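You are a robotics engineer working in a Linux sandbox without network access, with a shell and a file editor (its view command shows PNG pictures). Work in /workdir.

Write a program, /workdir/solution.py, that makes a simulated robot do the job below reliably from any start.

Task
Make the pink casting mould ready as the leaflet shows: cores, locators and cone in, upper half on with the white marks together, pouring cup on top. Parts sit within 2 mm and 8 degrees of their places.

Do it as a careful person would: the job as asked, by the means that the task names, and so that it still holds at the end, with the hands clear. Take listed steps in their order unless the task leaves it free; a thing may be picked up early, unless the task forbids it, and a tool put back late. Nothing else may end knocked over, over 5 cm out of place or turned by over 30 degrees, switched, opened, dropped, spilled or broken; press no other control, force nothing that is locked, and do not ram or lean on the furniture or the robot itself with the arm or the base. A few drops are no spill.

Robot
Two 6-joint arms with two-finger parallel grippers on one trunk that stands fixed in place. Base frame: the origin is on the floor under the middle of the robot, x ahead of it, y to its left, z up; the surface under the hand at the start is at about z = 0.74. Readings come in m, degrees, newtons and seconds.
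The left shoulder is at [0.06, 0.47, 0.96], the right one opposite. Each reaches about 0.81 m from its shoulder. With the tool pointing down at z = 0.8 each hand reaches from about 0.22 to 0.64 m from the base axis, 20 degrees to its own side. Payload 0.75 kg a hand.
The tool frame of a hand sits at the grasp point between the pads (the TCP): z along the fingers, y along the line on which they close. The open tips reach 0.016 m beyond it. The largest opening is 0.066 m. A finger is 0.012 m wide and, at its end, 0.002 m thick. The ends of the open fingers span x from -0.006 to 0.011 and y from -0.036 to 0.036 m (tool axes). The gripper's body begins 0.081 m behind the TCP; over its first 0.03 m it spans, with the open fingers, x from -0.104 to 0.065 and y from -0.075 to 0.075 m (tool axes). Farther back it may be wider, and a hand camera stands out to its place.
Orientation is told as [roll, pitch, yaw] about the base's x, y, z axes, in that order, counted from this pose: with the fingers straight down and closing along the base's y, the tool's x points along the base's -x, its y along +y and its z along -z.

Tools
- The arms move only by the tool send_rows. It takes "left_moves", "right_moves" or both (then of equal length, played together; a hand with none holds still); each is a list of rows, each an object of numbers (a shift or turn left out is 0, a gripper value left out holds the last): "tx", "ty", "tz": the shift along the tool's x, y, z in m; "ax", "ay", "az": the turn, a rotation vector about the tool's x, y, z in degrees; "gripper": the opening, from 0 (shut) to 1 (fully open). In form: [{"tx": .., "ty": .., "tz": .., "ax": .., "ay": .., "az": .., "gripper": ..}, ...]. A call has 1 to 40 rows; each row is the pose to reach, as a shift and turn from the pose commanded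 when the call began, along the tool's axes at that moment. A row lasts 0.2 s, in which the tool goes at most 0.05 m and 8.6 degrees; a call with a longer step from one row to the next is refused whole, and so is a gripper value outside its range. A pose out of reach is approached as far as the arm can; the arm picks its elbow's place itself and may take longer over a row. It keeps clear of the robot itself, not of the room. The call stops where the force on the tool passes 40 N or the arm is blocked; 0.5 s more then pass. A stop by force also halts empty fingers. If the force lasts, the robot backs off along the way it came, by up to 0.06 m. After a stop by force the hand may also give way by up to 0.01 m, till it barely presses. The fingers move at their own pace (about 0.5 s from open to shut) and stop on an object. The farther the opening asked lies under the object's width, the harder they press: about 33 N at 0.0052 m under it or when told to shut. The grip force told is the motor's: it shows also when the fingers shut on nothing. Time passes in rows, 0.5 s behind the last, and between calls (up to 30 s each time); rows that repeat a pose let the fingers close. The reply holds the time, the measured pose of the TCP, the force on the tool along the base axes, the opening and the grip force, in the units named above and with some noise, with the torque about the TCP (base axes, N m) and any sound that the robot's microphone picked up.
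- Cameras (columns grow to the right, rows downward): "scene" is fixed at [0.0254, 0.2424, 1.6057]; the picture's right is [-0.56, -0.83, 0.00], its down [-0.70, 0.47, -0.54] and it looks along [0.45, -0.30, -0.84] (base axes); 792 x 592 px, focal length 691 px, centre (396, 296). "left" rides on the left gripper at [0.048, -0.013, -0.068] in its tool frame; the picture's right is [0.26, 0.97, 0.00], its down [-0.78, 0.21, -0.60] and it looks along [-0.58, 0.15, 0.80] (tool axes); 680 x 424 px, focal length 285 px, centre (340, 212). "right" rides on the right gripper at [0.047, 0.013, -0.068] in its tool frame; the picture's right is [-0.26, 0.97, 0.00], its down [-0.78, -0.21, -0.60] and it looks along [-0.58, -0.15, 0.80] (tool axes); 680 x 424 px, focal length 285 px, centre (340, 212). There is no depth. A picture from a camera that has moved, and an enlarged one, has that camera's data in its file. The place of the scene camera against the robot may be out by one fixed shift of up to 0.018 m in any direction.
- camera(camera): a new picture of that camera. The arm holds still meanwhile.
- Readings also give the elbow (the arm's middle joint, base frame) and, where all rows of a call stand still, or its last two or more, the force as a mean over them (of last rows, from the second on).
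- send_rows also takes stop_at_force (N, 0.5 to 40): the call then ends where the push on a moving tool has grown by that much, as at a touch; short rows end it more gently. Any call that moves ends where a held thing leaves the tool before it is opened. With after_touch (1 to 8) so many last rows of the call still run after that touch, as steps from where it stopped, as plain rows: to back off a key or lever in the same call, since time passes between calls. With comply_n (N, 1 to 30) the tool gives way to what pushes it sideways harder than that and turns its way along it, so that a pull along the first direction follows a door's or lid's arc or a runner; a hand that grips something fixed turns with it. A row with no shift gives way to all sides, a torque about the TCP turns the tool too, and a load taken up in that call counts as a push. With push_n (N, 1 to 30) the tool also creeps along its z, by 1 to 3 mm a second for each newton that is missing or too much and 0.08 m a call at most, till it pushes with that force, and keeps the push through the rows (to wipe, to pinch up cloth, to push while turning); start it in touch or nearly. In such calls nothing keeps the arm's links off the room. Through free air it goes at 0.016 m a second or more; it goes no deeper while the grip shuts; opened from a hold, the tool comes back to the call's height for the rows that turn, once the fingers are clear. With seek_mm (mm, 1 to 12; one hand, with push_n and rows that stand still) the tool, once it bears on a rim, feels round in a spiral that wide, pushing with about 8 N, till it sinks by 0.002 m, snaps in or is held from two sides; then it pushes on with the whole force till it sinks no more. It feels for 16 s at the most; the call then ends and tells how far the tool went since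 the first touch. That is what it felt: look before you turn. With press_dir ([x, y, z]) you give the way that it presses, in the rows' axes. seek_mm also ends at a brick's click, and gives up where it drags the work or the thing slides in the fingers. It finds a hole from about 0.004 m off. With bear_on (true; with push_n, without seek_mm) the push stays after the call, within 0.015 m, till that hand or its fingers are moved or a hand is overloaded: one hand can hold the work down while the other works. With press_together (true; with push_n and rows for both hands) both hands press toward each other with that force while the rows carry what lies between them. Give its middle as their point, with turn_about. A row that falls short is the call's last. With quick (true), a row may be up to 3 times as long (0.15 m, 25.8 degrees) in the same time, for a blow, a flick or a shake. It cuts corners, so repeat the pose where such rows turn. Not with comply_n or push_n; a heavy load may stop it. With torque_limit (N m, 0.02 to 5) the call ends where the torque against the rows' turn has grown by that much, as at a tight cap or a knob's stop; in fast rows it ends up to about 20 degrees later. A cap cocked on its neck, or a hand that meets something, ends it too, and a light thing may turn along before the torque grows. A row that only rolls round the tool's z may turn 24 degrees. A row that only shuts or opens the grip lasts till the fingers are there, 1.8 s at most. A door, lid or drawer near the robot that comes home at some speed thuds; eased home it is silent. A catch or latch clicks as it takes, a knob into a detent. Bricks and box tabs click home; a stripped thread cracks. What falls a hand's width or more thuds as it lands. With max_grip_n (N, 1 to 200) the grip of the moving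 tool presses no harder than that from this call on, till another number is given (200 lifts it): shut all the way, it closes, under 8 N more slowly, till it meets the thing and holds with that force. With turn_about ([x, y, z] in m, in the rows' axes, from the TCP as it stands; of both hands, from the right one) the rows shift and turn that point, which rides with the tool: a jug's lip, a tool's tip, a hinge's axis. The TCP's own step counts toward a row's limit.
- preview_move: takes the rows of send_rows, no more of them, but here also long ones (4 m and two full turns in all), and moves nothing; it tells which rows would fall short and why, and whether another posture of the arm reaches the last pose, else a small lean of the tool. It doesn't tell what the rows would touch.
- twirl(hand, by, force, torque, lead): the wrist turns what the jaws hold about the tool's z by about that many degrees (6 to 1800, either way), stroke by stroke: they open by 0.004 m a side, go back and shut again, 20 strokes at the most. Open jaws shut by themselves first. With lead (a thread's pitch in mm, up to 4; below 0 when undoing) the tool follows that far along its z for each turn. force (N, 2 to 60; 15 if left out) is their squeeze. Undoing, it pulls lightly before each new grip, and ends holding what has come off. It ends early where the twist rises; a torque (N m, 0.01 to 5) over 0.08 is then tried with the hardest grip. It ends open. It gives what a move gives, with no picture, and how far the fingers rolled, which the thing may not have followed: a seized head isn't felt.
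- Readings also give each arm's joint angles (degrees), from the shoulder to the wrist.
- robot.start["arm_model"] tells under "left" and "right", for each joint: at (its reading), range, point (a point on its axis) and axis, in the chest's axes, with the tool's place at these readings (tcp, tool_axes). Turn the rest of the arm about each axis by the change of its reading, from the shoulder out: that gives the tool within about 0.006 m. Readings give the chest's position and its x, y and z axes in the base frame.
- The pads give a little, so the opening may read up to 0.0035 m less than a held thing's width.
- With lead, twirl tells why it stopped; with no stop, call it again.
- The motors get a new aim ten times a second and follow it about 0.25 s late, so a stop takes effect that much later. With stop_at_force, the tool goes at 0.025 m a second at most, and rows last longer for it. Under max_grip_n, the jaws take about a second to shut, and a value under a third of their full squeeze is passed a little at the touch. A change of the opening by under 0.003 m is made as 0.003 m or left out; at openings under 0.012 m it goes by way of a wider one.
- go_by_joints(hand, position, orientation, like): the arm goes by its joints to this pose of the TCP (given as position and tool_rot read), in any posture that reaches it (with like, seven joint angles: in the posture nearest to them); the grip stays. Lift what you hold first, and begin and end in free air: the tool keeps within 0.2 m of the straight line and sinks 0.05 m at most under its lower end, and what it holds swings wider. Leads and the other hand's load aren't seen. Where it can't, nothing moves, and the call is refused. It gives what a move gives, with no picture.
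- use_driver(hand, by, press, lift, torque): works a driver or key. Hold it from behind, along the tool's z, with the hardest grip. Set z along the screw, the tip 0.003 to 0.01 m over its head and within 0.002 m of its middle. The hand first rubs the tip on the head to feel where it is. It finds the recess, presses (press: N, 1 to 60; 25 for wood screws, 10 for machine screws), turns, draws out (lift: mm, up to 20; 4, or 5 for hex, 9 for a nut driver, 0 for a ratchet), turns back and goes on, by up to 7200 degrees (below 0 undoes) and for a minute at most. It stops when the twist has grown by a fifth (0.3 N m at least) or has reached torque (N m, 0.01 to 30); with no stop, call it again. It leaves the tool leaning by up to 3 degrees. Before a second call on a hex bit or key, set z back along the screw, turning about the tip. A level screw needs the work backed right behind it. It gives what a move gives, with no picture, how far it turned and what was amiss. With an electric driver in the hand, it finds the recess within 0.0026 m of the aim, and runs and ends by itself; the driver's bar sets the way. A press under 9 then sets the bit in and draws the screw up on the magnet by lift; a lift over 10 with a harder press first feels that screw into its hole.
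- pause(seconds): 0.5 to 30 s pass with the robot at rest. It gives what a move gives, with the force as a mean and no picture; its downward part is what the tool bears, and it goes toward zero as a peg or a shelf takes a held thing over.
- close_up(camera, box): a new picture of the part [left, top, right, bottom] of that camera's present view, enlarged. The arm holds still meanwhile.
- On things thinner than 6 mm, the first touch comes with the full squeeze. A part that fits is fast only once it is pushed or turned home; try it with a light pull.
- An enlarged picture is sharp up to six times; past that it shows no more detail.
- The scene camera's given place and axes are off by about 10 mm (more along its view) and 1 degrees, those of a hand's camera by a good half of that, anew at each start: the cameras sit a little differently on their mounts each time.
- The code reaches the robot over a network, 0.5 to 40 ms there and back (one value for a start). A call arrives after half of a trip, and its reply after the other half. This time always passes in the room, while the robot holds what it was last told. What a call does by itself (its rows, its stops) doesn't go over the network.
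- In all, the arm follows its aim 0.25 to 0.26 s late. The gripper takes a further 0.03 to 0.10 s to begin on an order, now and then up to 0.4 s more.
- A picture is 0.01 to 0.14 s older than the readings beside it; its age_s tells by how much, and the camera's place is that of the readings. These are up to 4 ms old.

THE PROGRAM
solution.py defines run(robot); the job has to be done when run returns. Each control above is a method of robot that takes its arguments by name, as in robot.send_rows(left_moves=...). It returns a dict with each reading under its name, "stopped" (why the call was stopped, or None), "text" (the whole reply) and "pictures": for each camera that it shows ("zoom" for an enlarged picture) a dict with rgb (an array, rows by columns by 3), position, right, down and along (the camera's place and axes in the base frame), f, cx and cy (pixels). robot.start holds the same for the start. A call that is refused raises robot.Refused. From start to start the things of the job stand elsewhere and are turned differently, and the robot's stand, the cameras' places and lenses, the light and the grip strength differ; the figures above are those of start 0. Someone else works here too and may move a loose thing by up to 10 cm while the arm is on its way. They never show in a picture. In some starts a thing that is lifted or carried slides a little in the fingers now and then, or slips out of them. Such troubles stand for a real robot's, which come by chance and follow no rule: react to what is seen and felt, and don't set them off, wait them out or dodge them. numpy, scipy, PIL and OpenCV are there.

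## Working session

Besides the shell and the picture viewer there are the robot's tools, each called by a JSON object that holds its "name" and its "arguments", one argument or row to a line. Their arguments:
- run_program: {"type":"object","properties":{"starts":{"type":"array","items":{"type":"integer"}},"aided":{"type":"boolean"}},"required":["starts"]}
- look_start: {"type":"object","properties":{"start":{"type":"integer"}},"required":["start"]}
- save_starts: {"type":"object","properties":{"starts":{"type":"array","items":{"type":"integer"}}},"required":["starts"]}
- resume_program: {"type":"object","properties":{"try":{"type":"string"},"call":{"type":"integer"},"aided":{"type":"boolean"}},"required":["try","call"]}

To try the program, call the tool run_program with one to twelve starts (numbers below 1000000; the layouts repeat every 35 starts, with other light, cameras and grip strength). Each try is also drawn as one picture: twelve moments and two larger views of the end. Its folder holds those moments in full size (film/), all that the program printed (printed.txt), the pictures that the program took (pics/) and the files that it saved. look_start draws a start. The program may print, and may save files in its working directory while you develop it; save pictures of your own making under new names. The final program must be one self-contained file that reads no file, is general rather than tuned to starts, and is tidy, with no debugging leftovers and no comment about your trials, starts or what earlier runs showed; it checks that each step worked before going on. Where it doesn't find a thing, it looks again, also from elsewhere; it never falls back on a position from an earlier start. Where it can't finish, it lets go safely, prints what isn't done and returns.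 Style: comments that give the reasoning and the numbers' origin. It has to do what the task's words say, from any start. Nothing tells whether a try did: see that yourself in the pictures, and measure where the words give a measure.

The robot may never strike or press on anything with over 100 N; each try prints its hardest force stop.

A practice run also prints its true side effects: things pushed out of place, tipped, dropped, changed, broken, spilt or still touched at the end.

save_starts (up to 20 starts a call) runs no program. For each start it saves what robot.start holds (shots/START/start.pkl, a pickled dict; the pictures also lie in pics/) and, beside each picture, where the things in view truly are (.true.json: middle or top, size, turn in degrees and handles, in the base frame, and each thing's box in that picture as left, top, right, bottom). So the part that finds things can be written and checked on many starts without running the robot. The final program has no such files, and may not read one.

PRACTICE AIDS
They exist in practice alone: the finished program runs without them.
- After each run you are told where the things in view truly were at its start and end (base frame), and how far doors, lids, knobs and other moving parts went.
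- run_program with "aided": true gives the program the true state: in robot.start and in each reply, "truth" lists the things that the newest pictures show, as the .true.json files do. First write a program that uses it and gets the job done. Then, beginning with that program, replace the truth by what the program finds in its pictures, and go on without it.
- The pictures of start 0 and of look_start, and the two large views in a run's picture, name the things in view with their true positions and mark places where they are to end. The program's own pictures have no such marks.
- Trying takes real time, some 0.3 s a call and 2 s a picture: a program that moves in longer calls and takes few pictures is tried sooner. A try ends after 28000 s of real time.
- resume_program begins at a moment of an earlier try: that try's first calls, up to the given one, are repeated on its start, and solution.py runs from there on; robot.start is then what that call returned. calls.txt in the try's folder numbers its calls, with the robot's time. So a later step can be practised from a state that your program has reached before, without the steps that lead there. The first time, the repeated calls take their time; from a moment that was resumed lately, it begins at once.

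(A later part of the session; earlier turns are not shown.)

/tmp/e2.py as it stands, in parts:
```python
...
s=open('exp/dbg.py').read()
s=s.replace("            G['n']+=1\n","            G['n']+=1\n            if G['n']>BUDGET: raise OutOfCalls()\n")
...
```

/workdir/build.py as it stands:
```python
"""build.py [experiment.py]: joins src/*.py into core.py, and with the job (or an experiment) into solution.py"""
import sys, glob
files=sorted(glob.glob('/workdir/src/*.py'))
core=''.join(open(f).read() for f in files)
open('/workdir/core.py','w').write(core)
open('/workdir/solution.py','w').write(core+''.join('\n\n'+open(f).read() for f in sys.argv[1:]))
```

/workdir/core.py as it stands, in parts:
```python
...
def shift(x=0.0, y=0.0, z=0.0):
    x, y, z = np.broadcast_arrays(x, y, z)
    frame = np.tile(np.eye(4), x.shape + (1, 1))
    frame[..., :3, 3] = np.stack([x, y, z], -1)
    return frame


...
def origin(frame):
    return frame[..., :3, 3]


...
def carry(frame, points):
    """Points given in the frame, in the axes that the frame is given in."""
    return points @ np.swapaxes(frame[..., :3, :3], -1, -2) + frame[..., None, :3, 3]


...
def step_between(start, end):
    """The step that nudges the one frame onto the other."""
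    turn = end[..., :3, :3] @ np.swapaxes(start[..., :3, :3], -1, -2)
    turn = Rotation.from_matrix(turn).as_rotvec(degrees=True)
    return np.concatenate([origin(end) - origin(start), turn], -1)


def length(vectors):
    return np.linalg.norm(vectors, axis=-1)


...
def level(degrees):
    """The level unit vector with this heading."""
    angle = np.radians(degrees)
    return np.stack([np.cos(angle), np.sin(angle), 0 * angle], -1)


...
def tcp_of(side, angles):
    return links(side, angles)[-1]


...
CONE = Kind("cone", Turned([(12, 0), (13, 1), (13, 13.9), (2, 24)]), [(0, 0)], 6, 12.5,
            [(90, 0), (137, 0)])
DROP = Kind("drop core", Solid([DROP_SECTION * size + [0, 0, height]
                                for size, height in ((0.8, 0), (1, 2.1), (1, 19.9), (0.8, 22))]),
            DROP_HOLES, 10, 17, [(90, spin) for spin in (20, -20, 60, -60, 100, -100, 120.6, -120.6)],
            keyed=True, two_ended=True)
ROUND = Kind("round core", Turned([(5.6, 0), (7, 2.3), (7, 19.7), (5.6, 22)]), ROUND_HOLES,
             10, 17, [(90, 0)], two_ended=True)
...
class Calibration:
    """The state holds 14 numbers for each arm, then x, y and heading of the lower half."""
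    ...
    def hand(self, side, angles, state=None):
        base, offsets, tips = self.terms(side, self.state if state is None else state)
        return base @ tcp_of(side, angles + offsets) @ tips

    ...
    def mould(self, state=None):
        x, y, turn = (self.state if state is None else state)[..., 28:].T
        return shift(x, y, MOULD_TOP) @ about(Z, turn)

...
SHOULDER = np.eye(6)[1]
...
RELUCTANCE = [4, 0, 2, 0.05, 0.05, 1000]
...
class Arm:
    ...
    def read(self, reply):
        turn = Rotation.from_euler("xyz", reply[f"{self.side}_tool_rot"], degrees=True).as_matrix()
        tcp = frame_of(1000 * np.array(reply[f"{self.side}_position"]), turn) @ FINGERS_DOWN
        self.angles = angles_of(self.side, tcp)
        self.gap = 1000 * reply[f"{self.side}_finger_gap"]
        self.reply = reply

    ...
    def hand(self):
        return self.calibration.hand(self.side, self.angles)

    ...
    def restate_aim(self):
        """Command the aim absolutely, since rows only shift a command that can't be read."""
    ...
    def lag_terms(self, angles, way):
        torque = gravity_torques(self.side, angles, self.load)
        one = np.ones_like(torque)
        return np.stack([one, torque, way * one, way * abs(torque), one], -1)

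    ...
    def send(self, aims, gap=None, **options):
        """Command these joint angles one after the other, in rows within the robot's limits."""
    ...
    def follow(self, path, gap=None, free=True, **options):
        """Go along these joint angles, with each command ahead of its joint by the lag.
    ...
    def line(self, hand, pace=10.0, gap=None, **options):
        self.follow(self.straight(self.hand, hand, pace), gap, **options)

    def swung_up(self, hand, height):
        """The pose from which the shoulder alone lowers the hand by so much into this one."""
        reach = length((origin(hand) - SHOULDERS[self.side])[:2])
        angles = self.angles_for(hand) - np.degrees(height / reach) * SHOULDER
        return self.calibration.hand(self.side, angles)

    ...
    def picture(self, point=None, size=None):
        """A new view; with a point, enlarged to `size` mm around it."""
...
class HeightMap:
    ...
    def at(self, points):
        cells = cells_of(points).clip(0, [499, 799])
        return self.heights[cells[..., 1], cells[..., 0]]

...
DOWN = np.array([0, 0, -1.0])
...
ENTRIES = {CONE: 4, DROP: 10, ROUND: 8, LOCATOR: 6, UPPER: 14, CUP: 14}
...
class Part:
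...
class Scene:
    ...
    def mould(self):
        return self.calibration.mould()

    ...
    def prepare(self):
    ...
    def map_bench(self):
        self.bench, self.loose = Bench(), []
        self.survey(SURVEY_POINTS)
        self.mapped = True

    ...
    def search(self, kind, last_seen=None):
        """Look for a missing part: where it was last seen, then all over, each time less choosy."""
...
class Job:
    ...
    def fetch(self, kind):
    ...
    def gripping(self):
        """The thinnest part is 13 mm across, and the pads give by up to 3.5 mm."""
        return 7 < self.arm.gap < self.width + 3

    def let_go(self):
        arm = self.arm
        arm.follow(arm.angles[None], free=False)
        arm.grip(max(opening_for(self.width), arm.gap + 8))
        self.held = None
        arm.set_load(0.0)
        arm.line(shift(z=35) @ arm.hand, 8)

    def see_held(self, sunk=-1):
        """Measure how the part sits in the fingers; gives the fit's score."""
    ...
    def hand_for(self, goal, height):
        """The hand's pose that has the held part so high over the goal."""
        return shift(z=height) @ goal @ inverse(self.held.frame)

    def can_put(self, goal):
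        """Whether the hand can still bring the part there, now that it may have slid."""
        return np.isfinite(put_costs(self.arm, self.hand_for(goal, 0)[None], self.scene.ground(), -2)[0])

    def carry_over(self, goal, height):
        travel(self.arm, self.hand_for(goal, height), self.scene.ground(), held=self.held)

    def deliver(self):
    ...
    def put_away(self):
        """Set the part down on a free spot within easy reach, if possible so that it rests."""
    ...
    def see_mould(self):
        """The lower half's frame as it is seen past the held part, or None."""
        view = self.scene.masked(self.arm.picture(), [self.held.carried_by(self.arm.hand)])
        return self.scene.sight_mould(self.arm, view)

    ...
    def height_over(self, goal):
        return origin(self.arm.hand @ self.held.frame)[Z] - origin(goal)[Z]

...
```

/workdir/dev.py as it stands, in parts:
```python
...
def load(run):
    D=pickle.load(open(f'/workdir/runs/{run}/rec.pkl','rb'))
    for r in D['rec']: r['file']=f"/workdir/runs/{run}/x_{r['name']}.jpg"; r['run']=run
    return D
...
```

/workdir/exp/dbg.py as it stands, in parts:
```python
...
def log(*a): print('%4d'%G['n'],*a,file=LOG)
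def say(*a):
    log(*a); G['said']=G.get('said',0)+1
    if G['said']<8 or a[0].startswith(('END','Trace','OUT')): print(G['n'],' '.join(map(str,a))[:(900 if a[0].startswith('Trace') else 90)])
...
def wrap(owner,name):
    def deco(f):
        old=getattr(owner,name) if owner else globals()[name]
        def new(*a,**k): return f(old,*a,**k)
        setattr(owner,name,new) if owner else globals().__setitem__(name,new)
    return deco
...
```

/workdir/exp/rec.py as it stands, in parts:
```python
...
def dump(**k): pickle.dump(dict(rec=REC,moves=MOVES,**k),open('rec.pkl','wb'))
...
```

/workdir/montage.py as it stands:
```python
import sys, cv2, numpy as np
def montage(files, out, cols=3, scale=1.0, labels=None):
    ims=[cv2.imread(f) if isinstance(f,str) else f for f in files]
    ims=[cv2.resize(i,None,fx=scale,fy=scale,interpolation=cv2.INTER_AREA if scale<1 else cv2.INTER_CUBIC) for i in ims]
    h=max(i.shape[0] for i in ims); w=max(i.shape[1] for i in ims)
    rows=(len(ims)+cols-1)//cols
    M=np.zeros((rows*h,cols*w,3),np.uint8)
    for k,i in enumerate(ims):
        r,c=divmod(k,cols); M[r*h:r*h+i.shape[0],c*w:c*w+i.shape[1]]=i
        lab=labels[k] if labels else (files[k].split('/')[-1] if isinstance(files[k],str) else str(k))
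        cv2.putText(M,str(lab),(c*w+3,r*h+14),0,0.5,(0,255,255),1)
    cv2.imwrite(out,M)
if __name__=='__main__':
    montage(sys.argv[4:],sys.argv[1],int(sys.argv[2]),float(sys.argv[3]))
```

```bash
cd /workdir && grep -v TEXT runs/013_start16/log.txt | grep -v -E "settle" | cut -c1-170 | sed -n '/PICK cone/,$p' | head -120
```

```text
 137 PICK cone [622.  97. 764.] lean 0 left tilt 40 camdown roll 0 width 25.9 
 142   confirm cone 0.91 True [-0.4  0.4 -1.3  0.   0.   0. ] TRUE [-1.   0.   1.3] t0
 146   gap 24.299999999999997
 147   held 0.77 0.77 0.77 [-0.3  0.   0.2 -0.3  0.1  0.3] gap 24.3 TRUE [-1.1  0.6  2.2] t0
 147 INSERT cone [ 0.  0. -6.] tilt 40 camdown
 149   learn left [ 0.3 -0.2 -0.1  0.1 -0.2  0.2] True
 151   held 0.88 0.88 0.89 [ 0.2 -0.1  0.1  0.3  0.3 -0.2] gap 24.5 TRUE [ 1.2 -0.4 -0.6] t0
 152   learn left [-0.3  0.   0.   0.  -0.1  0.1] True
 157   swing from [ 0.5 -0.6  4.1] calls 5
 158   held 0.89 0.90 0.67 [-0.2  0.   0.2  0.  -0.2 -0. ] gap 24.5 TRUE [ 0.5 -0.6  0.2] t0
 158   down True [ 0.1 -0.3  1.8] [ 0.4 -0.5  1.7 -0.4  0.   0.1] [2.9, -3.6, -0.7] TRUE [ 0.5 -0.6  0.2] t0
 162   learn left [ 0.3 -0.2 -0.3 -0.  -0.  -0. ] True
 162   seated cone True 0.85 0.85 0.3 0.6 TRUE [ 0.7 -0.   0. ] t0
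 162 PICK drop core [398. -30. 763.] lean 0 right tilt 5 camup roll 0 width 12.7 
 168   confirm drop core 0.70 True [-0.6 -0.3  0.5  0.  -0.   0.5] TRUE [-2.  -3.2 -0.5] t0
 172   gap 11.5
 173   held 0.77 0.77 0.76 [ 0.4 -0.2 -0.2  0.6  0.4 -0.4] gap 11.5 TRUE [-2.5 -2.7 -0.4] t1
 173 INSERT drop core [ 36.8  36.8 -10. ] tilt 5 camup
 177   learn right [ 0.7 -0.5 -0.4 -0.2 -0.  -0.2] True
 179   held 0.77 0.77 0.45 [-0.   0.   0.2 -0.1  0.2 -0.4] gap 11.5 TRUE [ 3.2  1.  -0.2] t1
 180   learn right [0.  0.4 0.1 0.  0.  0.1] True
 185   swing from [0.7 0.1 6.6] calls 5
 186   held 0.68 0.69 0.69 [-0.2 -0.  -0.1  0.1 -1.  -0.2] gap 11.5 TRUE [ 3.2  1.  -0.2] t0
 186   down True [-0.6 -0.   0. ] [-0.3  0.2  0.1  0.5 -0.5  0.2] [1.6, -0.3, 5.2] TRUE [ 3.2  1.  -0.2] t0
 190   learn right [ 0.   0.2  0.2 -0.  -0.1  0.1] True
 190   seated drop core True 0.42 0.45 0.1 3.3 TRUE [2.9 1.2 0. ] t0
 190 PICK drop core [448.  38. 763.] lean 0 right tilt 20 camup roll 0 width 12.7 
 193   confirm drop core 0.68 True [ 0.1  0.9 -0.   0.   0.   0.6] TRUE [-1.7  0.9  0. ] t0
 198 STOPPED send_rows stopped in row 5 (right hand): the held thing left the tool; the commanded pose is now the measured one
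 199 restate right [-0.  -1.2 -0.4  0.   0.1  0.1]
 200 NO GRIP gap 0.0
 200 LOSE drop core [453.  44. 762.] lean 2
 200 examine [452.8  44.  762. ]
 207   recognise drop core [428.  44. 758.] lean 90 0.82 TRUE [-0.2  1.5 -1.3] t90
 207 PICK drop core [428.  44. 759.] lean 90 left tilt 18 camdown roll -0 width 22.0 
 209   confirm drop core 0.90 True [-0.4 -0.3 -0.8  0.   0.   0.4] TRUE [ 0.2  1.7 -0.7] t90
 214   gap 21.0
 215   held 0.93 0.93 0.95 [-0.  -0.  -0.1  0.  -9.7  0. ] gap 21.0 TRUE [ 0.3  1.5 -0.9] t90
 217   held 0.92 0.95 0.94 [-0.   0.1  0.1  0.  -1.9  0. ] gap 21.0 TRUE [-1.5  1.6  1.1] t90
 217 SET DOWN drop core [480. 170. 758.] lean 90 tilt 12
 222   at [ 0.5 -0.2  0.  -0.  -0.   0. ]
 222 PICK drop core [481. 170. 758.] lean 90 left tilt 20 camdown roll -0 width 22.0 
 224   confirm drop core 0.63 True [-1.   5.1 -0.8 -0.   0.  -0.4] TRUE [-1.1  0.8 -0.3] t90
 228   gap 20.8
 229   held 0.70 0.87 0.82 [ -0.8  -0.1   0.1  -0.  -29.   -0. ] gap 20.8 TRUE [-1.4  1.2  0.7] t89
 231   held 0.95 0.95 0.94 [ 0.2  0.  -0.4  0.   0.2 -0. ] gap 20.8 TRUE [-1.9  1.6  0.3] t90
 231 SET DOWN drop core [430. 190. 758.] lean 90 tilt 9
 236   at [-0.   0.3  0.   0.1 -0.  -0. ]
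 236 PICK drop core [430. 190. 758.] lean 90 left tilt 20 camup roll 0 width 22.0 
 239   confirm drop core 0.67 True [-0.   4.  -0.6 -0.  -0.   0.2] TRUE [-0.5  0.4 -0.5] t90
 243   gap 20.8
 244   held 0.45 0.86 0.87 [ 0.7  0.  -0.3  0.  18.6  0. ] gap 20.8 TRUE [-0.6  1.3  0.2] t90
 248   held 0.90 0.91 0.90 [ 0.6 -0.1  0.  -0.  -4.   0. ] gap 20.8 TRUE [-0.5 -2.4  1.3] t91
 248 SET DOWN drop core [330.  10. 746.] lean 90 tilt 35
 253   at [ 0.1 -0.4  0.   0.  -0.  -0.1]
 253 PICK drop core [330.  10. 746.] lean 90 right tilt 40 camdown roll -0 width 16.8 
 258   confirm drop core 0.60 True [ 0.7  2.2  0.3  0.   0.  -0.1] TRUE [-1.3 -4.1  0.6] t90
 262   gap 15.7
 263   held 0.70 0.69 0.70 [ 0.3  0.1 -0.8 -0.1 -0.6 -0.3] gap 15.7 TRUE [-1.4 -2.7  0.4] t90
 263 INSERT drop core [-36.8 -36.8 -10. ] tilt 51 camup
 266   learn right [ 0.5  0.1 -0.   0.  -0.1  0.1] True
 268   held 0.66 0.66 0.61 [ 0.5  0.1 -0.6 -0.7  0.3  0.7] gap 15.7 TRUE [-1.4 -1.3 -1.2] t1
 269   learn right [ 0.4  0.1 -0.1  0.  -0.  -0.1] True
 271   swing from [ 0.3 -0.3  5.7] calls 2
 272   held 0.31 0.42 0.58 [  1.3   1.8  -0.5 -29.4  -5.3  21.6] gap 11.4 TRUE [-1.2 -0.4 -1.4] t3
 272   down False [1.4 1.7 9.1] [  0.3   0.1  10.5  -0.4   5.  -36.5] [-6.2, -3.4, 10.0] TRUE [-1.2 -0.4 -1.4] t3
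 274   held 0.58 0.58 0.46 [-0.6 -0.1  1.5 -0.4  0.4  0.2] gap 11.4 TRUE [-1.  -2.  -0.3] t2
 275   learn right [ 0.1  0.4 -0.1  0.  -0.2 -0. ] True
 275 CANNOT PUT
 277   held 0.60 0.60 0.40 [ 0.  -0.   0.1  0.1  0.4  0. ] gap 11.4 TRUE [-0.7 -2.1 -0.2] t1
 277 ASIDE drop core
 278 SET DOWN drop core [430.  20. 763.] lean 0 tilt 55
 283   at [ 0.7  0.5  0.   0.   0.  -0.1]
 283 LOSE drop core [431.  20. 763.] lean 0
 283 examine [430.7  20.5 763. ]
 288   recognise drop core [431.  20. 764.] lean 2 0.60 TRUE [-1.8 -2.7 -0.7] t0
 288 PICK drop core [431.  20. 763.] lean 0 right tilt 20 camdown roll 0 width 12.7 
 290   confirm drop core 0.64 True [ 0.2  0.2  0.2 -0.   0.   4.9] TRUE [-2.1 -2.9 -0.2] t0
 294   gap 11.5
 295   held 0.57 0.55 0.55 [ 0.5  0.2 -0.9 -0.2  0.1 -0.7] gap 11.5 TRUE [-1.1 -2.7 -0.8] t0
 295 INSERT drop core [-36.8 -36.8 -10. ] tilt 20 camdown
 297   learn right [ 0.1  0.5 -0.4  0.2 -0.2  0. ] True
 299   held 0.57 0.58 0.56 [-0.1 -0.1  0.2  0.1 -0.4  0.4] gap 11.5 TRUE [-0.6 -1.6 -0.2] t1
 300   learn right [ 0.1  0.2 -0.1  0.1  0.   0. ] True
 301   swing from [1.  1.  5.8] calls 1
 302   held 0.56 0.70 0.66 [-0.3 -0.3  1.1 -4.   5.3 -7.7] gap 11.5 TRUE [-3.  -2.5  1.8] t9
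 302   down False [2.6 1.8 8.3] [ 2.4  1.5  7.3 -1.5  4.2  8.3] [-9.1, -7.7, 6.9] TRUE [-3.  -2.5  1.8] t9
 304   held 0.50 0.53 0.52 [ 1.4  0.2 -1.8 -0.1  2.5  0.8] gap 11.5 TRUE [-1.9 -0.9 -0.3] t6
 305   learn right [ 0.4 -0.1 -0.1  0.1  0.1  0.1] True
 311   swing from [1.3 1.  4.2] calls 5
 312   held 0.69 0.69 0.68 [-0.4 -0.1  0.7  0.1  1.2 -0.1] gap 11.5 TRUE [-2.3 -1.7  1.4] t4
 312   down False [0.6 1.2 8.1] [ 1.1  1.3  7.7 -0.3  0.7  0. ] [-5.1, -4.2, 9.2] TRUE [-2.3 -1.7  1.4] t4
 314   held 0.51 0.52 0.52 [ 0.4  0.1 -0.4 -0.2  1.1 -0.3] gap 11.5 TRUE [-2.1 -1.8  0.1] t4
 315   learn right [ 0.2  0.1 -0.2  0.1  0.   0. ] True
 321   swing from [1.8 1.7 5. ] calls 5
 322   held 0.69 0.69 0.29 [-0.2 -0.1  0.4 -0.7  4.7 -1. ] gap 11.5 TRUE [-3.2 -1.4  1.3] t7
 322   down False [1.8 0.9 7.1] [ 1.4  0.6  6.9 -1.7  3.9  1.1] [-2.1, -0.5, 7.2] TRUE [-3.2 -1.4  1.3] t7
 324   held 0.57 0.57 0.56 [ 0.6  0.1 -0.8 -0.3  2.  -0.4] gap 11.5 TRUE [-1.7 -1.2 -0.1] t4
 325   learn right [-0.8 -1.   0.1 -0.   0.  -0.6] True
 330   swing from [-0.1  0.5  4.7] calls 4
 331   held 0.62 0.69 0.72 [ -1.8   1.9  -3.2 -12.    9.7 -11.1] gap 11.5 TRUE [-1.4 -3.5 -2.3] t6
 331   down False [2.4 1.3 7.5] [-0.8  2.5 11.3 -1.3  9.6 15.9] [-7.5, -7.5, 8.9] TRUE [-1.4 -3.5 -2.3] t6
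 333   held 0.41 0.46 0.65 [ 2.8 -1.8  1.9 13.3 -1.5  9.1] gap 11.5 TRUE [-1.8 -0.6  0.1] t3
 334   learn right [-0.2 -0.7  0.1 -0.  -0.1 -0.4] True
 340   swing from [0.4 2.1 4. ] calls 5
 341   held 0.86 0.81 0.48 [ 0.3 -0.  -0.5  0.1  4.9 -0.2] gap 11.5 TRUE [-1.7 -2.4  0.3] t6
 341   down False [2.9 1.8 9.4] [ 1.4  1.1  9.6 -1.9  3.9  0.4] [-7.0, -7.7, 10.1] TRUE [-1.7 -2.4  0.3] t6
 343   held 0.65 0.65 0.65 [ 0.2 -0.  -0.3 -0.2  2.8 -0.2] gap 11.5 TRUE [-0.9 -2.3 -0.5] t4
 344   learn right [-0.5 -0.1  0.2  0.   0.  -0.2] True
 344 CANNOT PUT
 346   held 0.67 0.67 0.60 [-0.2 -0.1  0.3  0.6  0.3  0.1] gap 11.5 TRUE [-1.9 -1.8 -0.1] t4
 346 ASIDE drop core
 347 SET DOWN drop core [ 330. -130.  751.] lean 0 tilt 53
 352   at [ 0.6  0.6 12.   0.  -0.   0. ]
 352 LOSE drop core [ 331. -129.  763.] lean 0
 352 examine [ 330.6 -129.4  763. ]
 357   recognise drop core [ 330. -130.  751.] lean 6 0.48 TRUE [-0.9 -3.3 -0.4] t0
 357 PICK drop core [ 330. -130.  751.] lean 0 right tilt 10 camup roll -0 width 12.7 
 359   confirm drop core 0.64 True [-0.5 -0.9  0.2  0.   0.  -0.8] TRUE [-0.4 -2.4 -0.2] t0
 364 NO GRIP gap 0.0
```

```bash
cd /workdir && ls exp old runs; grep -l seek exp/* old/*/* *.py 2>/dev/null; grep -h "seek" exp/*.py | head; cat > /tmp/a.py <<'E'
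import re,glob,numpy as np,collections
st=collections.defaultdict(list)
for f in sorted(glob.glob('/workdir/runs/013_*/log.txt')+glob.glob('/workdir/runs/012_*/log.txt')):
    side=None
    for l in open(f):
        m=re.search(r'PICK .* (left|right) tilt',l)
        if m: side=m[1]
        m=re.search(r'INSERT (\w+).*tilt (\d+) (\w+)',l)
        if m: kind,tilt,cam=m[1],int(m[2]),m[3]; k=0
        m=re.search(r'swing from \[(.*?)\] calls (\d)',l)
        if m: sw=m[1]; calls=int(m[2])
        m=re.search(r'down (\w+) \[(.*?)\] \[(.*?)\]',l)
        if m: k+=1; st[kind].append((m[1]=='True',k,calls,side,tilt,cam,f.split('/')[3]))
for k,v in st.items():
    print(k,len(v),'ok %.2f'%np.mean([x[0] for x in v]),'first %.2f'%np.mean([x[0] for x in v if x[1]==1]),'by calls',{c:'%d/%d'%(sum(x[0] for x in v if x[2]==c),sum(x[2]==c for x in v)) for c in range(1,6)},{s:'%d/%d'%(sum(x[0] for x in v if x[3]==s),sum(x[3]==s for x in v)) for s in ('left','right')})
E
./py /tmp/a.py
```

```text
exp:
base.py
bias.py
cmd.py
dbg.py
e1.py
e2.py
e3.py
e4.py
e5.py
e6.py
e7.py
jm.py
kin.py
lift.py
loc1.py
mv1.py
rec.py
seat1.py
up1.py

old:
013

runs:
009_start20
009_start6
010_start0
010_start13
010_start16
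010_start18
010_start2
010_start23
010_start31
010_start34
011_start18
011_start31
012_start2
012_start3
013_start12
013_start16
013_start18
013_start2
013_start23
013_start3
013_start31
013_start5
013_start7
013_start8
014_start12
014_start18
014_start2
014_start3
cone 29 ok 0.38 first 0.25 by calls {1: '0/3', 2: '1/5', 3: '1/4', 4: '4/4', 5: '5/13'} {'left': '6/17', 'right': '5/12'}
drop 96 ok 0.38 first 0.49 by calls {1: '6/9', 2: '6/14', 3: '5/8', 4: '1/7', 5: '18/58'} {'left': '22/46', 'right': '14/50'}
round 62 ok 0.52 first 0.57 by calls {1: '3/5', 2: '7/11', 3: '2/3', 4: '2/5', 5: '18/38'} {'left': '28/52', 'right': '4/10'}
locator 33 ok 0.73 first 0.79 by calls {1: '4/4', 2: '2/4', 3: '4/8', 4: '2/3', 5: '12/14'} {'left': '15/23', 'right': '9/10'}
upper 6 ok 1.00 first 1.00 by calls {1: '0/0', 2: '0/0', 3: '1/1', 4: '1/1', 5: '4/4'} {'left': '0/0', 'right': '6/6'}
pouring 6 ok 1.00 first 1.00 by calls {1: '0/0', 2: '0/0', 3: '2/2', 4: '1/1', 5: '3/3'} {'left': '6/6', 'right': '0/0'}
```

```bash
cd /workdir && cat > /tmp/a.py <<'E'
from dev import *
import re,sys
cal=Calibration()
for run in sys.argv[1:]:
    D=load(run); M={m['n']:m for m in D['moves']}; c=0
    L=open(f'runs/{run}/log.txt').read().split('\n')
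    for i,l in enumerate(L):
        m=re.search(r'INSERT (\w+).*tilt (\d+) (\w+)',l)
        if m: info=m.groups()
        m=re.search(r'^ *(\d+) +swing from \[(.*?)\] calls (\d)',l)
        if m:
            n,k=int(m[1]),int(m[3]); dn=[x for x in L[i:i+4] if 'down' in x][0]; c+=1
            if c>9: break
            print(info,m[2],dn[5:40])
            for j in range(n-k+1,n+1):
                if j not in M: continue
                q=M[j]; p=lambda a:origin(cal.hand(q['side'],a))
                print('    ask',q['goal']-q['before'],'got',q['got']-q['before'],'err mm',p(q['got'])-p(q['goal']))
E
./py /tmp/a.py 013_start16 013_start8 | cut -c1-170
```

```text
('cone', '40', 'camdown')  0.5 -0.6  4.1   down True [ 0.1 -0.3  1.8] [ 0.4 
    ask [-0.    0.   -0.    0.   -0.12 -0.  ] got [-0.02  0.   -0.05  0.03 -0.37 -0.17] err mm [ 0.44 -0.88  0.86]
    ask [0.   0.   0.01 0.05 0.29 0.  ] got [ 0.02  0.04  0.1  -0.15 -0.05  0.21] err mm [ 0.08 -0.56 -0.4 ]
    ask [0.01 0.   0.01 0.07 0.23 0.  ] got [-0.01 -0.08  0.24  0.19  0.07 -0.11] err mm [-0.18  0.34 -0.29]
    ask [-0.    0.   -0.    0.   -0.12 -0.  ] got [ 0.01  0.04 -0.12 -0.06  0.18  0.06] err mm [-0.23  0.42 -0.3 ]
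    ask [-0.13  0.52  0.68  1.11 -1.44 -0.8 ] got [-0.09  0.24  0.7   0.77 -1.28 -0.74] err mm [ 0.07 -0.29  2.81]
('drop', '5', 'camup') 0.7 0.1 6.6   down True [-0.6 -0.   0. ] [-0.3 
    ask [ 0.    0.   -0.01  0.1  -0.38  0.  ] got [ 0.   -0.03  0.07  0.17 -0.37  0.04] err mm [-0.46 -0.04 -0.12]
    ask [-0.    0.   -0.   -0.07 -0.09 -0.  ] got [-0.01  0.01 -0.04 -0.    0.03 -0.  ] err mm [-0.32 -0.01  0.12]
    ask [-0.    0.   -0.   -0.05 -0.07 -0.  ] got [ 0.01 -0.01  0.01 -0.22 -0.07 -0.04] err mm [ 0.31 -0.47  0.  ]
    ask [ 0.    0.   -0.    0.14 -0.02  0.  ] got [-0.02  0.01 -0.04  0.1   0.02 -0.05] err mm [ 0.29 -0.25  0.08]
    ask [ 0.06  1.53  0.47 -0.04 -1.37  0.17] got [ 0.02  1.59  0.16  0.14 -0.86  0.04] err mm [-0.52  0.01  1.01]
('drop', '51', 'camup')  0.3 -0.3  5.7   down False [1.4 1.7 9.1] [  0.3  
    ask [-0.    0.   -0.01 -0.12 -0.45  0.  ] got [ 0.04 -0.07  0.16 -0.37 -0.49  0.52] err mm [-0.04 -0.04  0.39]
    ask [-0.14  1.31  0.51 -0.39 -1.38  0.39] got [ 0.    0.63  0.25 -0.77 -0.8   0.26] err mm [ 1.31  1.73 10.1 ]
('drop', '20', 'camdown') 1.  1.  5.8   down False [2.6 1.8 8.3] [ 2.4  1
    ask [-0.16  1.87 -0.73  0.53 -0.3  -0.67] got [-0.11  1.   -0.56  0.22 -0.57 -0.14] err mm [2.35 1.63 9.36]
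('drop', '20', 'camdown') 1.3 1.  4.2   down False [0.6 1.2 8.1] [ 1.1  1
    ask [0.   0.   0.   0.07 0.12 0.  ] got [ 0.03 -0.13  0.36 -0.07 -0.12  0.2 ] err mm [-0.5  -0.42 -0.44]
    ask [-0.    0.   -0.   -0.04 -0.15  0.  ] got [ 0.   -0.01 -0.14 -0.17  0.1   0.11] err mm [ 0.22 -0.36  0.6 ]
    ask [ 0.01  0.   -0.    0.12 -0.09  0.  ] got [ 0.04  0.01 -0.02 -0.3  -0.23  0.33] err mm [0.86 0.03 0.42]
    ask [0.01 0.   0.01 0.23 0.18 0.  ] got [ 0.02 -0.    0.03  0.53  0.   -0.03] err mm [-0.3   0.91  0.03]
    ask [-0.02  1.36  0.26 -0.54 -1.15 -0.3 ] got [ 0.01  0.45  0.33 -0.39 -0.77 -0.46] err mm [0.48 1.13 9.17]
('drop', '20', 'camdown') 1.8 1.7 5.    down False [1.8 0.9 7.1] [ 1.4  0
    ask [ 0.    0.    0.01  0.11  0.34 -0.  ] got [-0.01 -0.04  0.34 -0.01 -0.2   0.04] err mm [ 0.15  0.09 -0.7 ]
    ask [ 0.    0.    0.    0.04  0.14 -0.  ] got [ 0.   -0.05  0.34  0.   -0.08 -0.04] err mm [-0.69 -0.61 -1.23]
    ask [-0.    0.   -0.01 -0.06 -0.18 -0.  ] got [-0.01  0.01 -0.06  0.11  0.13 -0.1 ] err mm [-0.61 -0.53 -0.4 ]
    ask [-0.    0.   -0.01 -0.09 -0.24 -0.  ] got [ 0.03 -0.    0.11 -0.32 -0.58  0.11] err mm [ 0.27  0.51 -0.06]
    ask [-0.11  1.28  0.07 -0.12 -1.19  0.42] got [-0.14  0.57 -0.02 -0.13 -0.91  0.32] err mm [1.67 0.81 8.21]
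('drop', '20', 'camdown') -0.1  0.5  4.7   down False [2.4 1.3 7.5] [-0.8  2
    ask [-0.02  0.   -0.02 -0.37 -0.31 -0.  ] got [ 0.02 -0.01  0.05 -0.38 -0.29  0.11] err mm [-0.58  0.02 -0.4 ]
    ask [-0.01  0.   -0.01 -0.23 -0.08 -0.  ] got [-0.01  0.01 -0.08  0.08  0.06 -0.09] err mm [-0.33  0.11 -0.06]
    ask [-0.01  0.   -0.01 -0.17 -0.04 -0.  ] got [-0.03 -0.05  0.05 -0.08 -0.1  -0.11] err mm [-0.07 -0.02  0.17]
    ask [-0.08  1.61 -0.06 -0.19 -0.79  0.78] got [-0.01  0.92 -0.13 -0.97 -0.61  1.19] err mm [2.09 1.27 8.54]
('drop', '20', 'camdown') 0.4 2.1 4.    down False [2.9 1.8 9.4] [ 1.4  1
    ask [-0.01  0.    0.   -0.08  0.3  -0.  ] got [-0.09 -0.02  0.08 -0.64 -0.07  0.13] err mm [0.58 0.38 0.56]
    ask [0.03 0.   0.04 0.37 0.14 0.  ] got [-0.03 -0.06  0.12  1.72  0.36 -1.17] err mm [-0.84 -1.35 -1.1 ]
    ask [-0.04  0.   -0.08 -0.62 -0.44 -0.  ] got [-0.11  0.01 -0.06  0.35 -0.31 -1.27] err mm [-0.27 -1.14 -1.1 ]
    ask [-0.01  0.   -0.04 -0.27 -0.33  0.  ] got [ 0.02 -0.01 -0.01 -0.91 -0.53 -0.05] err mm [0.09 0.82 0.6 ]
    ask [ 0.08  1.65 -0.23 -2.73 -0.24  4.57] got [-0.03  0.78 -0.51 -1.4  -0.16  2.69] err mm [ 2.76  1.8  10.6 ]
('drop', '9', 'camdown')  0.3  0.4 10.3   down False [1.5 1.  9.6] [ 1.8  0
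    ask [-0.    0.   -0.01  0.   -0.63 -0.  ] got [-0.01 -0.05  0.08  0.02 -0.25 -0.01] err mm [-1.3  -1.12 -0.12]
    ask [-0.    0.   -0.01  0.   -0.45 -0.  ] got [ 0.   -0.01 -0.01 -0.    0.03  0.01] err mm [-1.32 -1.12 -0.04]
    ask [-0.    0.   -0.01  0.   -0.46 -0.  ] got [ 0.01  0.07 -0.7  -0.01  0.41  0.03] err mm [-0.32 -0.01  2.76]
    ask [-0.    0.   -0.01 -0.03 -0.26 -0.  ] got [-0.   -0.1  -0.46 -0.15 -0.47  0.06] err mm [2.6  1.79 3.59]
    ask [ 0.02  1.61  2.16  0.17 -2.17 -0.11] got [ 0.01  0.61  2.08  0.11 -1.69  0.17] err mm [ 1.32  0.86 10.71]
('cone', '20', 'camdown')  0.4 -1.3  4.4   down False [ 1.4 -1.8  5.8] [ 1.6
    ask [0.   0.   0.   0.1  0.01 0.  ] got [-0.01 -0.01  0.27  0.24 -0.01  0.05] err mm [-0.46  1.2  -1.61]
    ask [-0.    0.   -0.01 -0.08 -0.25 -0.  ] got [-0.03  0.   -0.04 -0.28 -0.51 -0.09] err mm [-0.21 -1.34  0.54]
    ask [0.01 0.   0.01 0.25 0.28 0.  ] got [ 0.03 -0.11  0.36  0.1   0.42  0.12] err mm [-1.19  1.58 -1.31]
    ask [ 0.    0.   -0.01  0.06 -0.49  0.  ] got [-0.03  0.11 -0.07  0.3  -0.89 -0.22] err mm [ 0.92 -1.05 -0.23]
    ask [ 0.08  0.64 -0.05 -0.41  0.11  0.05] got [ 0.08  0.1  -0.19 -0.3   0.17 -0.19] err mm [ 1.32 -1.76  6.92]
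('cone', '20', 'camdown') -0.4  0.2  4.6   down False [ 1.4 -2.5  5.4] [ 1.5
    ask [ 0.    0.   -0.01  0.03 -0.49  0.  ] got [ 0.02 -0.13  0.13  0.03 -0.53  0.13] err mm [0.11 0.27 0.64]
    ask [-0.    0.   -0.   -0.07 -0.1  -0.  ] got [-0.04  0.02 -0.11  0.14  0.07 -0.12] err mm [0.14 0.25 0.25]
    ask [-0.    0.   -0.   -0.08 -0.07 -0.  ] got [ 0.03 -0.01 -0.35 -0.07  0.16  0.06] err mm [ 0.82 -0.6   2.01]
    ask [-0.    0.    0.   -0.09  0.12 -0.  ] got [-0.   -0.05  0.08 -0.02 -0.13 -0.  ] err mm [ 0.5  -0.45  0.42]
    ask [-0.02  1.21 -0.05 -0.02 -0.19  0.01] got [-0.04  0.65 -0.02 -0.01 -0.51 -0.13] err mm [ 1.2  -2.48  6.64]
('cone', '20', 'camdown')  0.8 -2.6  6.8   down True [-0.   0.2  0.2] [ 0.1 
    ask [0.01 0.   0.01 0.18 0.21 0.  ] got [ 0.02  0.04 -0.06  0.19  0.17  0.1 ] err mm [ 0.25 -0.21  0.  ]
    ask [-0.    0.    0.   -0.03  0.09 -0.  ] got [-0.   -0.03  0.09  0.   -0.05 -0.01] err mm [ 0.15 -0.14  0.05]
    ask [-0.01  0.67  0.82 -0.05 -1.42  0.07] got [-0.03  0.27  1.43  0.02 -1.89 -0.11] err mm [-0.11  0.14  1.32]
('drop', '9', 'camup') -0.5 -1.8  6.3   down True [ 0.6 -0.8  0.7] [ 1.3 
    ask [ 0.01  0.   -0.    0.34 -0.17 -0.  ] got [-0.   -0.01  0.02  0.41 -0.31  0.16] err mm [ 0.25 -0.38  0.13]
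    ask [-0.    0.    0.   -0.03  0.12 -0.  ] got [-0.01  0.05  0.07 -0.02  0.19  0.01] err mm [-0.37  0.7  -1.01]
    ask [ 0.    0.   -0.    0.01 -0.15  0.  ] got [ 0.   -0.09  0.17  0.05 -0.17 -0.04] err mm [-0.13  0.58 -0.03]
    ask [-0.    0.   -0.   -0.04 -0.15  0.  ] got [-0.01  0.03 -0.09 -0.    0.07  0.  ] err mm [-0.1   0.39  0.08]
    ask [ 0.13  1.72 -0.18 -0.36 -0.86 -0.16] got [ 0.08  1.42  0.14 -0.16 -1.31 -0.31] err mm [ 0.44 -0.85  1.81]
('drop', '4', 'camup') 0.4 0.  3.9   down True [-0.2 -0.2  0.6] [-0.4 
    ask [ 0.    0.   -0.01  0.06 -0.25  0.  ] got [ 0.04 -0.03 -0.   -0.01 -0.27  0.15] err mm [0.04 0.15 0.26]
    ask [-0.02  1.21  0.73  0.09 -1.78 -0.67] got [-0.05  0.9   1.    0.17 -1.88 -0.64] err mm [-0.18 -0.19  1.58]
('drop', '35', 'camdown') 0.6 0.3 4.7   down True [ 0.2  0.4 -0.1] [ 0.3 
    ask [ 0.02  0.   -0.08  0.62 -0.15 -0.  ] got [ 0.04  0.04 -0.2   0.25 -0.24  0.83] err mm [ 0.59  0.05 -0.04]
    ask [-0.    0.    0.02 -0.11  0.12  0.  ] got [-0.02  0.01 -0.07  0.08  0.19  0.01] err mm [0.43 0.6  0.57]
    ask [-0.01  0.    0.04 -0.33  0.04  0.  ] got [ 0.02 -0.02  0.03  0.04 -0.04 -0.27] err mm [0.32 0.57 0.46]
    ask [-0.01  0.    0.04 -0.31  0.03  0.  ] got [-0.05  0.02 -0.03 -0.06  0.09 -0.06] err mm [0.45 0.45 0.44]
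    ask [ 0.24  2.12  0.5   5.62 -1.31 -6.05] got [ 0.19  2.1   0.13  3.89 -0.94 -4.55] err mm [0.25 0.43 0.82]
('drop', '27', 'camup')  0.9 -0.2  5.1   down False [ 1.5 -2.5  9.5] [ 1.7
    ask [-0.01  0.   -0.01 -0.17 -0.2   0.  ] got [ 0.02 -0.1   0.29 -0.39 -0.57  0.22] err mm [ 0.11 -0.33 -0.14]
    ask [ 0.    0.    0.    0.07  0.13 -0.  ] got [ 0.05 -0.03  0.08 -0.04  0.38  0.09] err mm [-0.77  0.8  -0.22]
    ask [-0.    0.   -0.01 -0.05 -0.3   0.  ] got [ 0.01 -0.02  0.04  0.   -0.07  0.1 ] err mm [-0.6   0.78 -0.25]
    ask [-0.    0.   -0.01 -0.08 -0.26  0.  ] got [-0.02  0.05 -0.34  0.09 -0.22 -0.08] err mm [ 0.99 -0.69  1.18]
    ask [ 0.03  2.35 -1.53 -0.02  0.68  0.28] got [ 0.01  1.49 -1.72 -0.11  0.93  0.27] err mm [ 1.43 -2.47 10.56]
('drop', '27', 'camup')  1.3 -1.2  4.9   down False [ 0.4 -1.3  8.9] [ 0.3
    ask [-0.    0.    0.    0.    0.09 -0.  ] got [-0.02 -0.03  0.23 -0.06 -0.14 -0.  ] err mm [-0.33  0.03 -0.82]
    ask [ 0.04  1.49 -0.15 -0.31 -0.72  0.58] got [ 0.15  0.48  0.16 -0.87 -0.42  0.8 ] err mm [ 0.35 -1.16  9.84]
('drop', '27', 'camup') -0.7  0.5  4.6   down False [ 0.7 -3.8 11.4] [ 0.9
    ask [-0.    0.   -0.01 -0.13 -0.59  0.  ] got [-0.06  0.04 -0.16 -0.32 -0.69 -0.17] err mm [-0.1  -1.45  0.78]
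    ask [ 0.01  0.    0.01  0.37  0.21 -0.  ] got [ 0.05 -0.02  0.11  0.34 -0.14  0.02] err mm [ 1.05 -0.23 -0.02]
    ask [-0.01  0.    0.01 -0.09  0.27 -0.  ] got [-0.01 -0.   -0.05  0.07  0.49 -0.41] err mm [-0.21  0.57 -0.01]
    ask [-0.    0.   -0.   -0.12 -0.18  0.  ] got [-0.    0.05 -0.08 -0.37 -0.3   0.05] err mm [ 0.11 -0.95  0.35]
    ask [ 0.34  1.33  0.7  -1.13 -1.02  1.69] got [ 0.29  0.62 -0.11 -1.39 -0.16  1.27] err mm [ 0.78 -3.79 12.4 ]
```

```bash
cd /workdir && cat > exp/ins1.py <<'E'
# insertion trials without letting go
TR=[]; RAW=[]
@wrap(Arm,'read')
def _(old,s,r):
    old(s,r); RAW.append((G['n'],s.side,{k:r[k] for k in r if k.startswith(s.side)}))
rng=np.random.default_rng(int(time.time()))
def aim_wrist(self,foot,mouth):
    for tries_left in range(3,-1,-1):
        slopes, miss = self.slopes(foot), mouth - carry(self.hand, foot[None])[0]
        step = np.linalg.solve(slopes.T @ slopes + np.diag(RELUCTANCE), slopes.T @ miss)
        swing = step * SHOULDER
        if length(slopes @ swing - miss) < 0.5 or not tries_left: break
        self.follow((self.angles + step - swing)[None])
    res=slopes@swing-miss
    swing -= 3.5 / slopes[Z, 1] * SHOULDER
    self.follow(self.angles + np.array([0.25, 0.5, 0.75, 1, 1])[:, None] * swing,free=False)
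    return res
def trials(s,seat):
    scene,arm,kind=s.scene,s.arm,s.held.kind; entry=ENTRIES[kind]
    s.carry_over(scene.mould@seat,max(kind.depth,entry)+22); s.see_mould()
    for k in range(12):
        T=dict(kind=kind.name,side=arm.side,n=G['n'],k=k); method='seek' if k%2 else 'dither'; T['method']=method
        if not s.gripping(): s.held=None; return
        arm.line(arm.swung_up(s.hand_for(scene.mould@seat,entry),5),5); s.see_held(); mould=s.see_mould()
        goal=(scene.mould if mould is None else mould)@seat; m0=scene.mould
        if not s.can_put(goal): break
        hover=arm.swung_up(s.hand_for(goal,entry),5); miss=step_between(arm.hand,hover)
        if length(miss[:3]*[1,1,0.8])>2.5 or length(miss[3:])>1.2: arm.line(hover,3)
        off=level(rng.uniform(0,360))*rng.uniform(0,1)**.5*2.2; T['off']=off; T['hand']=arm.hand; T['held']=s.held.frame; T['goal']=goal
        foot=origin(s.held.frame); at=lambda:carry(arm.hand,foot[None])[0]-origin(goal)
        T['res']=aim_wrist(arm,foot,origin(goal)+[0,0,entry-.5]+off); T['first']=at(); T['f1']=arm.reply[arm.side+'_wrist_force']; T['steps']=[]
        view=arm.picture(origin(goal),70); T['pic']=G['n']
        if T['first'][Z]>entry-3:
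            if method=='seek':
                d=tcp_of(arm.side,arm.aim)[:3,:3].T@DOWN; t0=arm.reply['clock']
                arm.read(arm.robot.send_rows(**{arm.side+'_moves':[{},{}]},push_n=4,seek_mm=4,press_dir=d.tolist()))
                T['steps'].append(at()); T['text']=[l for l in arm.reply['text'].split('\n') if not l.startswith(('clock','left','right','chest'))]; T['dt']=arm.reply['clock']-t0
                arm.aim=arm.angles+(arm.lag_terms(arm.angles,SHOULDER)*arm.lag).sum(-1); arm.restate_aim()
            else:
                base=arm.aim; J=arm.slopes(foot); P=np.linalg.solve(J.T@J+np.diag([4,1000,4,.05,.05,1000]),J.T); ph=rng.uniform(0,360)
                for rho in (2.5,3.5,4.5,5.5):
                    arm.send(list(base+(rho*level(ph+np.arange(0,361,30.)))@P.T)+[base]); T['steps'].append(at()); ph+=120
                    if at()[Z]<min(entry-2.5,T['first'][Z]-1.2): break
        arm.line(s.hand_for(goal,-1),2.5,free=False); T['end']=at(); b=s.held; s.see_held(entry); T['seen']=s.height_over(goal); T['slid']=step_between(b.frame,s.held.frame)
        T['ok']=max(T['end'][Z],T['seen'])<min(entry-2,3); T['moved']=step_between(m0,scene.mould)
        log('TRIAL',kind.name,method,T['ok'],'off',off[:2],'res',T['res'][:2],'first',T['first'],[x for x in T['steps']],'end',T['end'],'slid',T['slid'],T.get('text',''),T.get('dt',''))
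        TR.append(T)
        if k==11 and T['ok']: s.let_go(); return scene.seated.append(Part(kind,seat))
        arm.line(shift(z=entry+8-at()[Z])@arm.hand,4)
    arm.line(shift(z=30)@arm.hand,5); s.put_away()
Job.insert=trials
def work(s):
    s.scene.prepare(); s.scene.map_bench()
    for kind in (DROP,ROUND,CONE):
        s.scene.loose=[p for p in s.scene.loose]
        try:
            keep=s.scene.loose; n=len(TR)
            for _ in range(6):
                if len(TR)>n and not s.held: break
                s.deliver() if s.held else s.fetch(kind)
        except (Blocked,GivenUp) as e: say('EXC',e); break
    pickle.dump(dict(trials=TR,raw=RAW),open('trials.pkl','wb'))
    say('END',[(m,sum(t['ok'] for t in TR if t['method']==m),sum(t['method']==m for t in TR)) for m in('seek','dither')])
Job.work=work
E
python build.py exp/dbg.py exp/ins1.py && python -c "import solution" && rm -f log.txt
```

```text
(no output)
```

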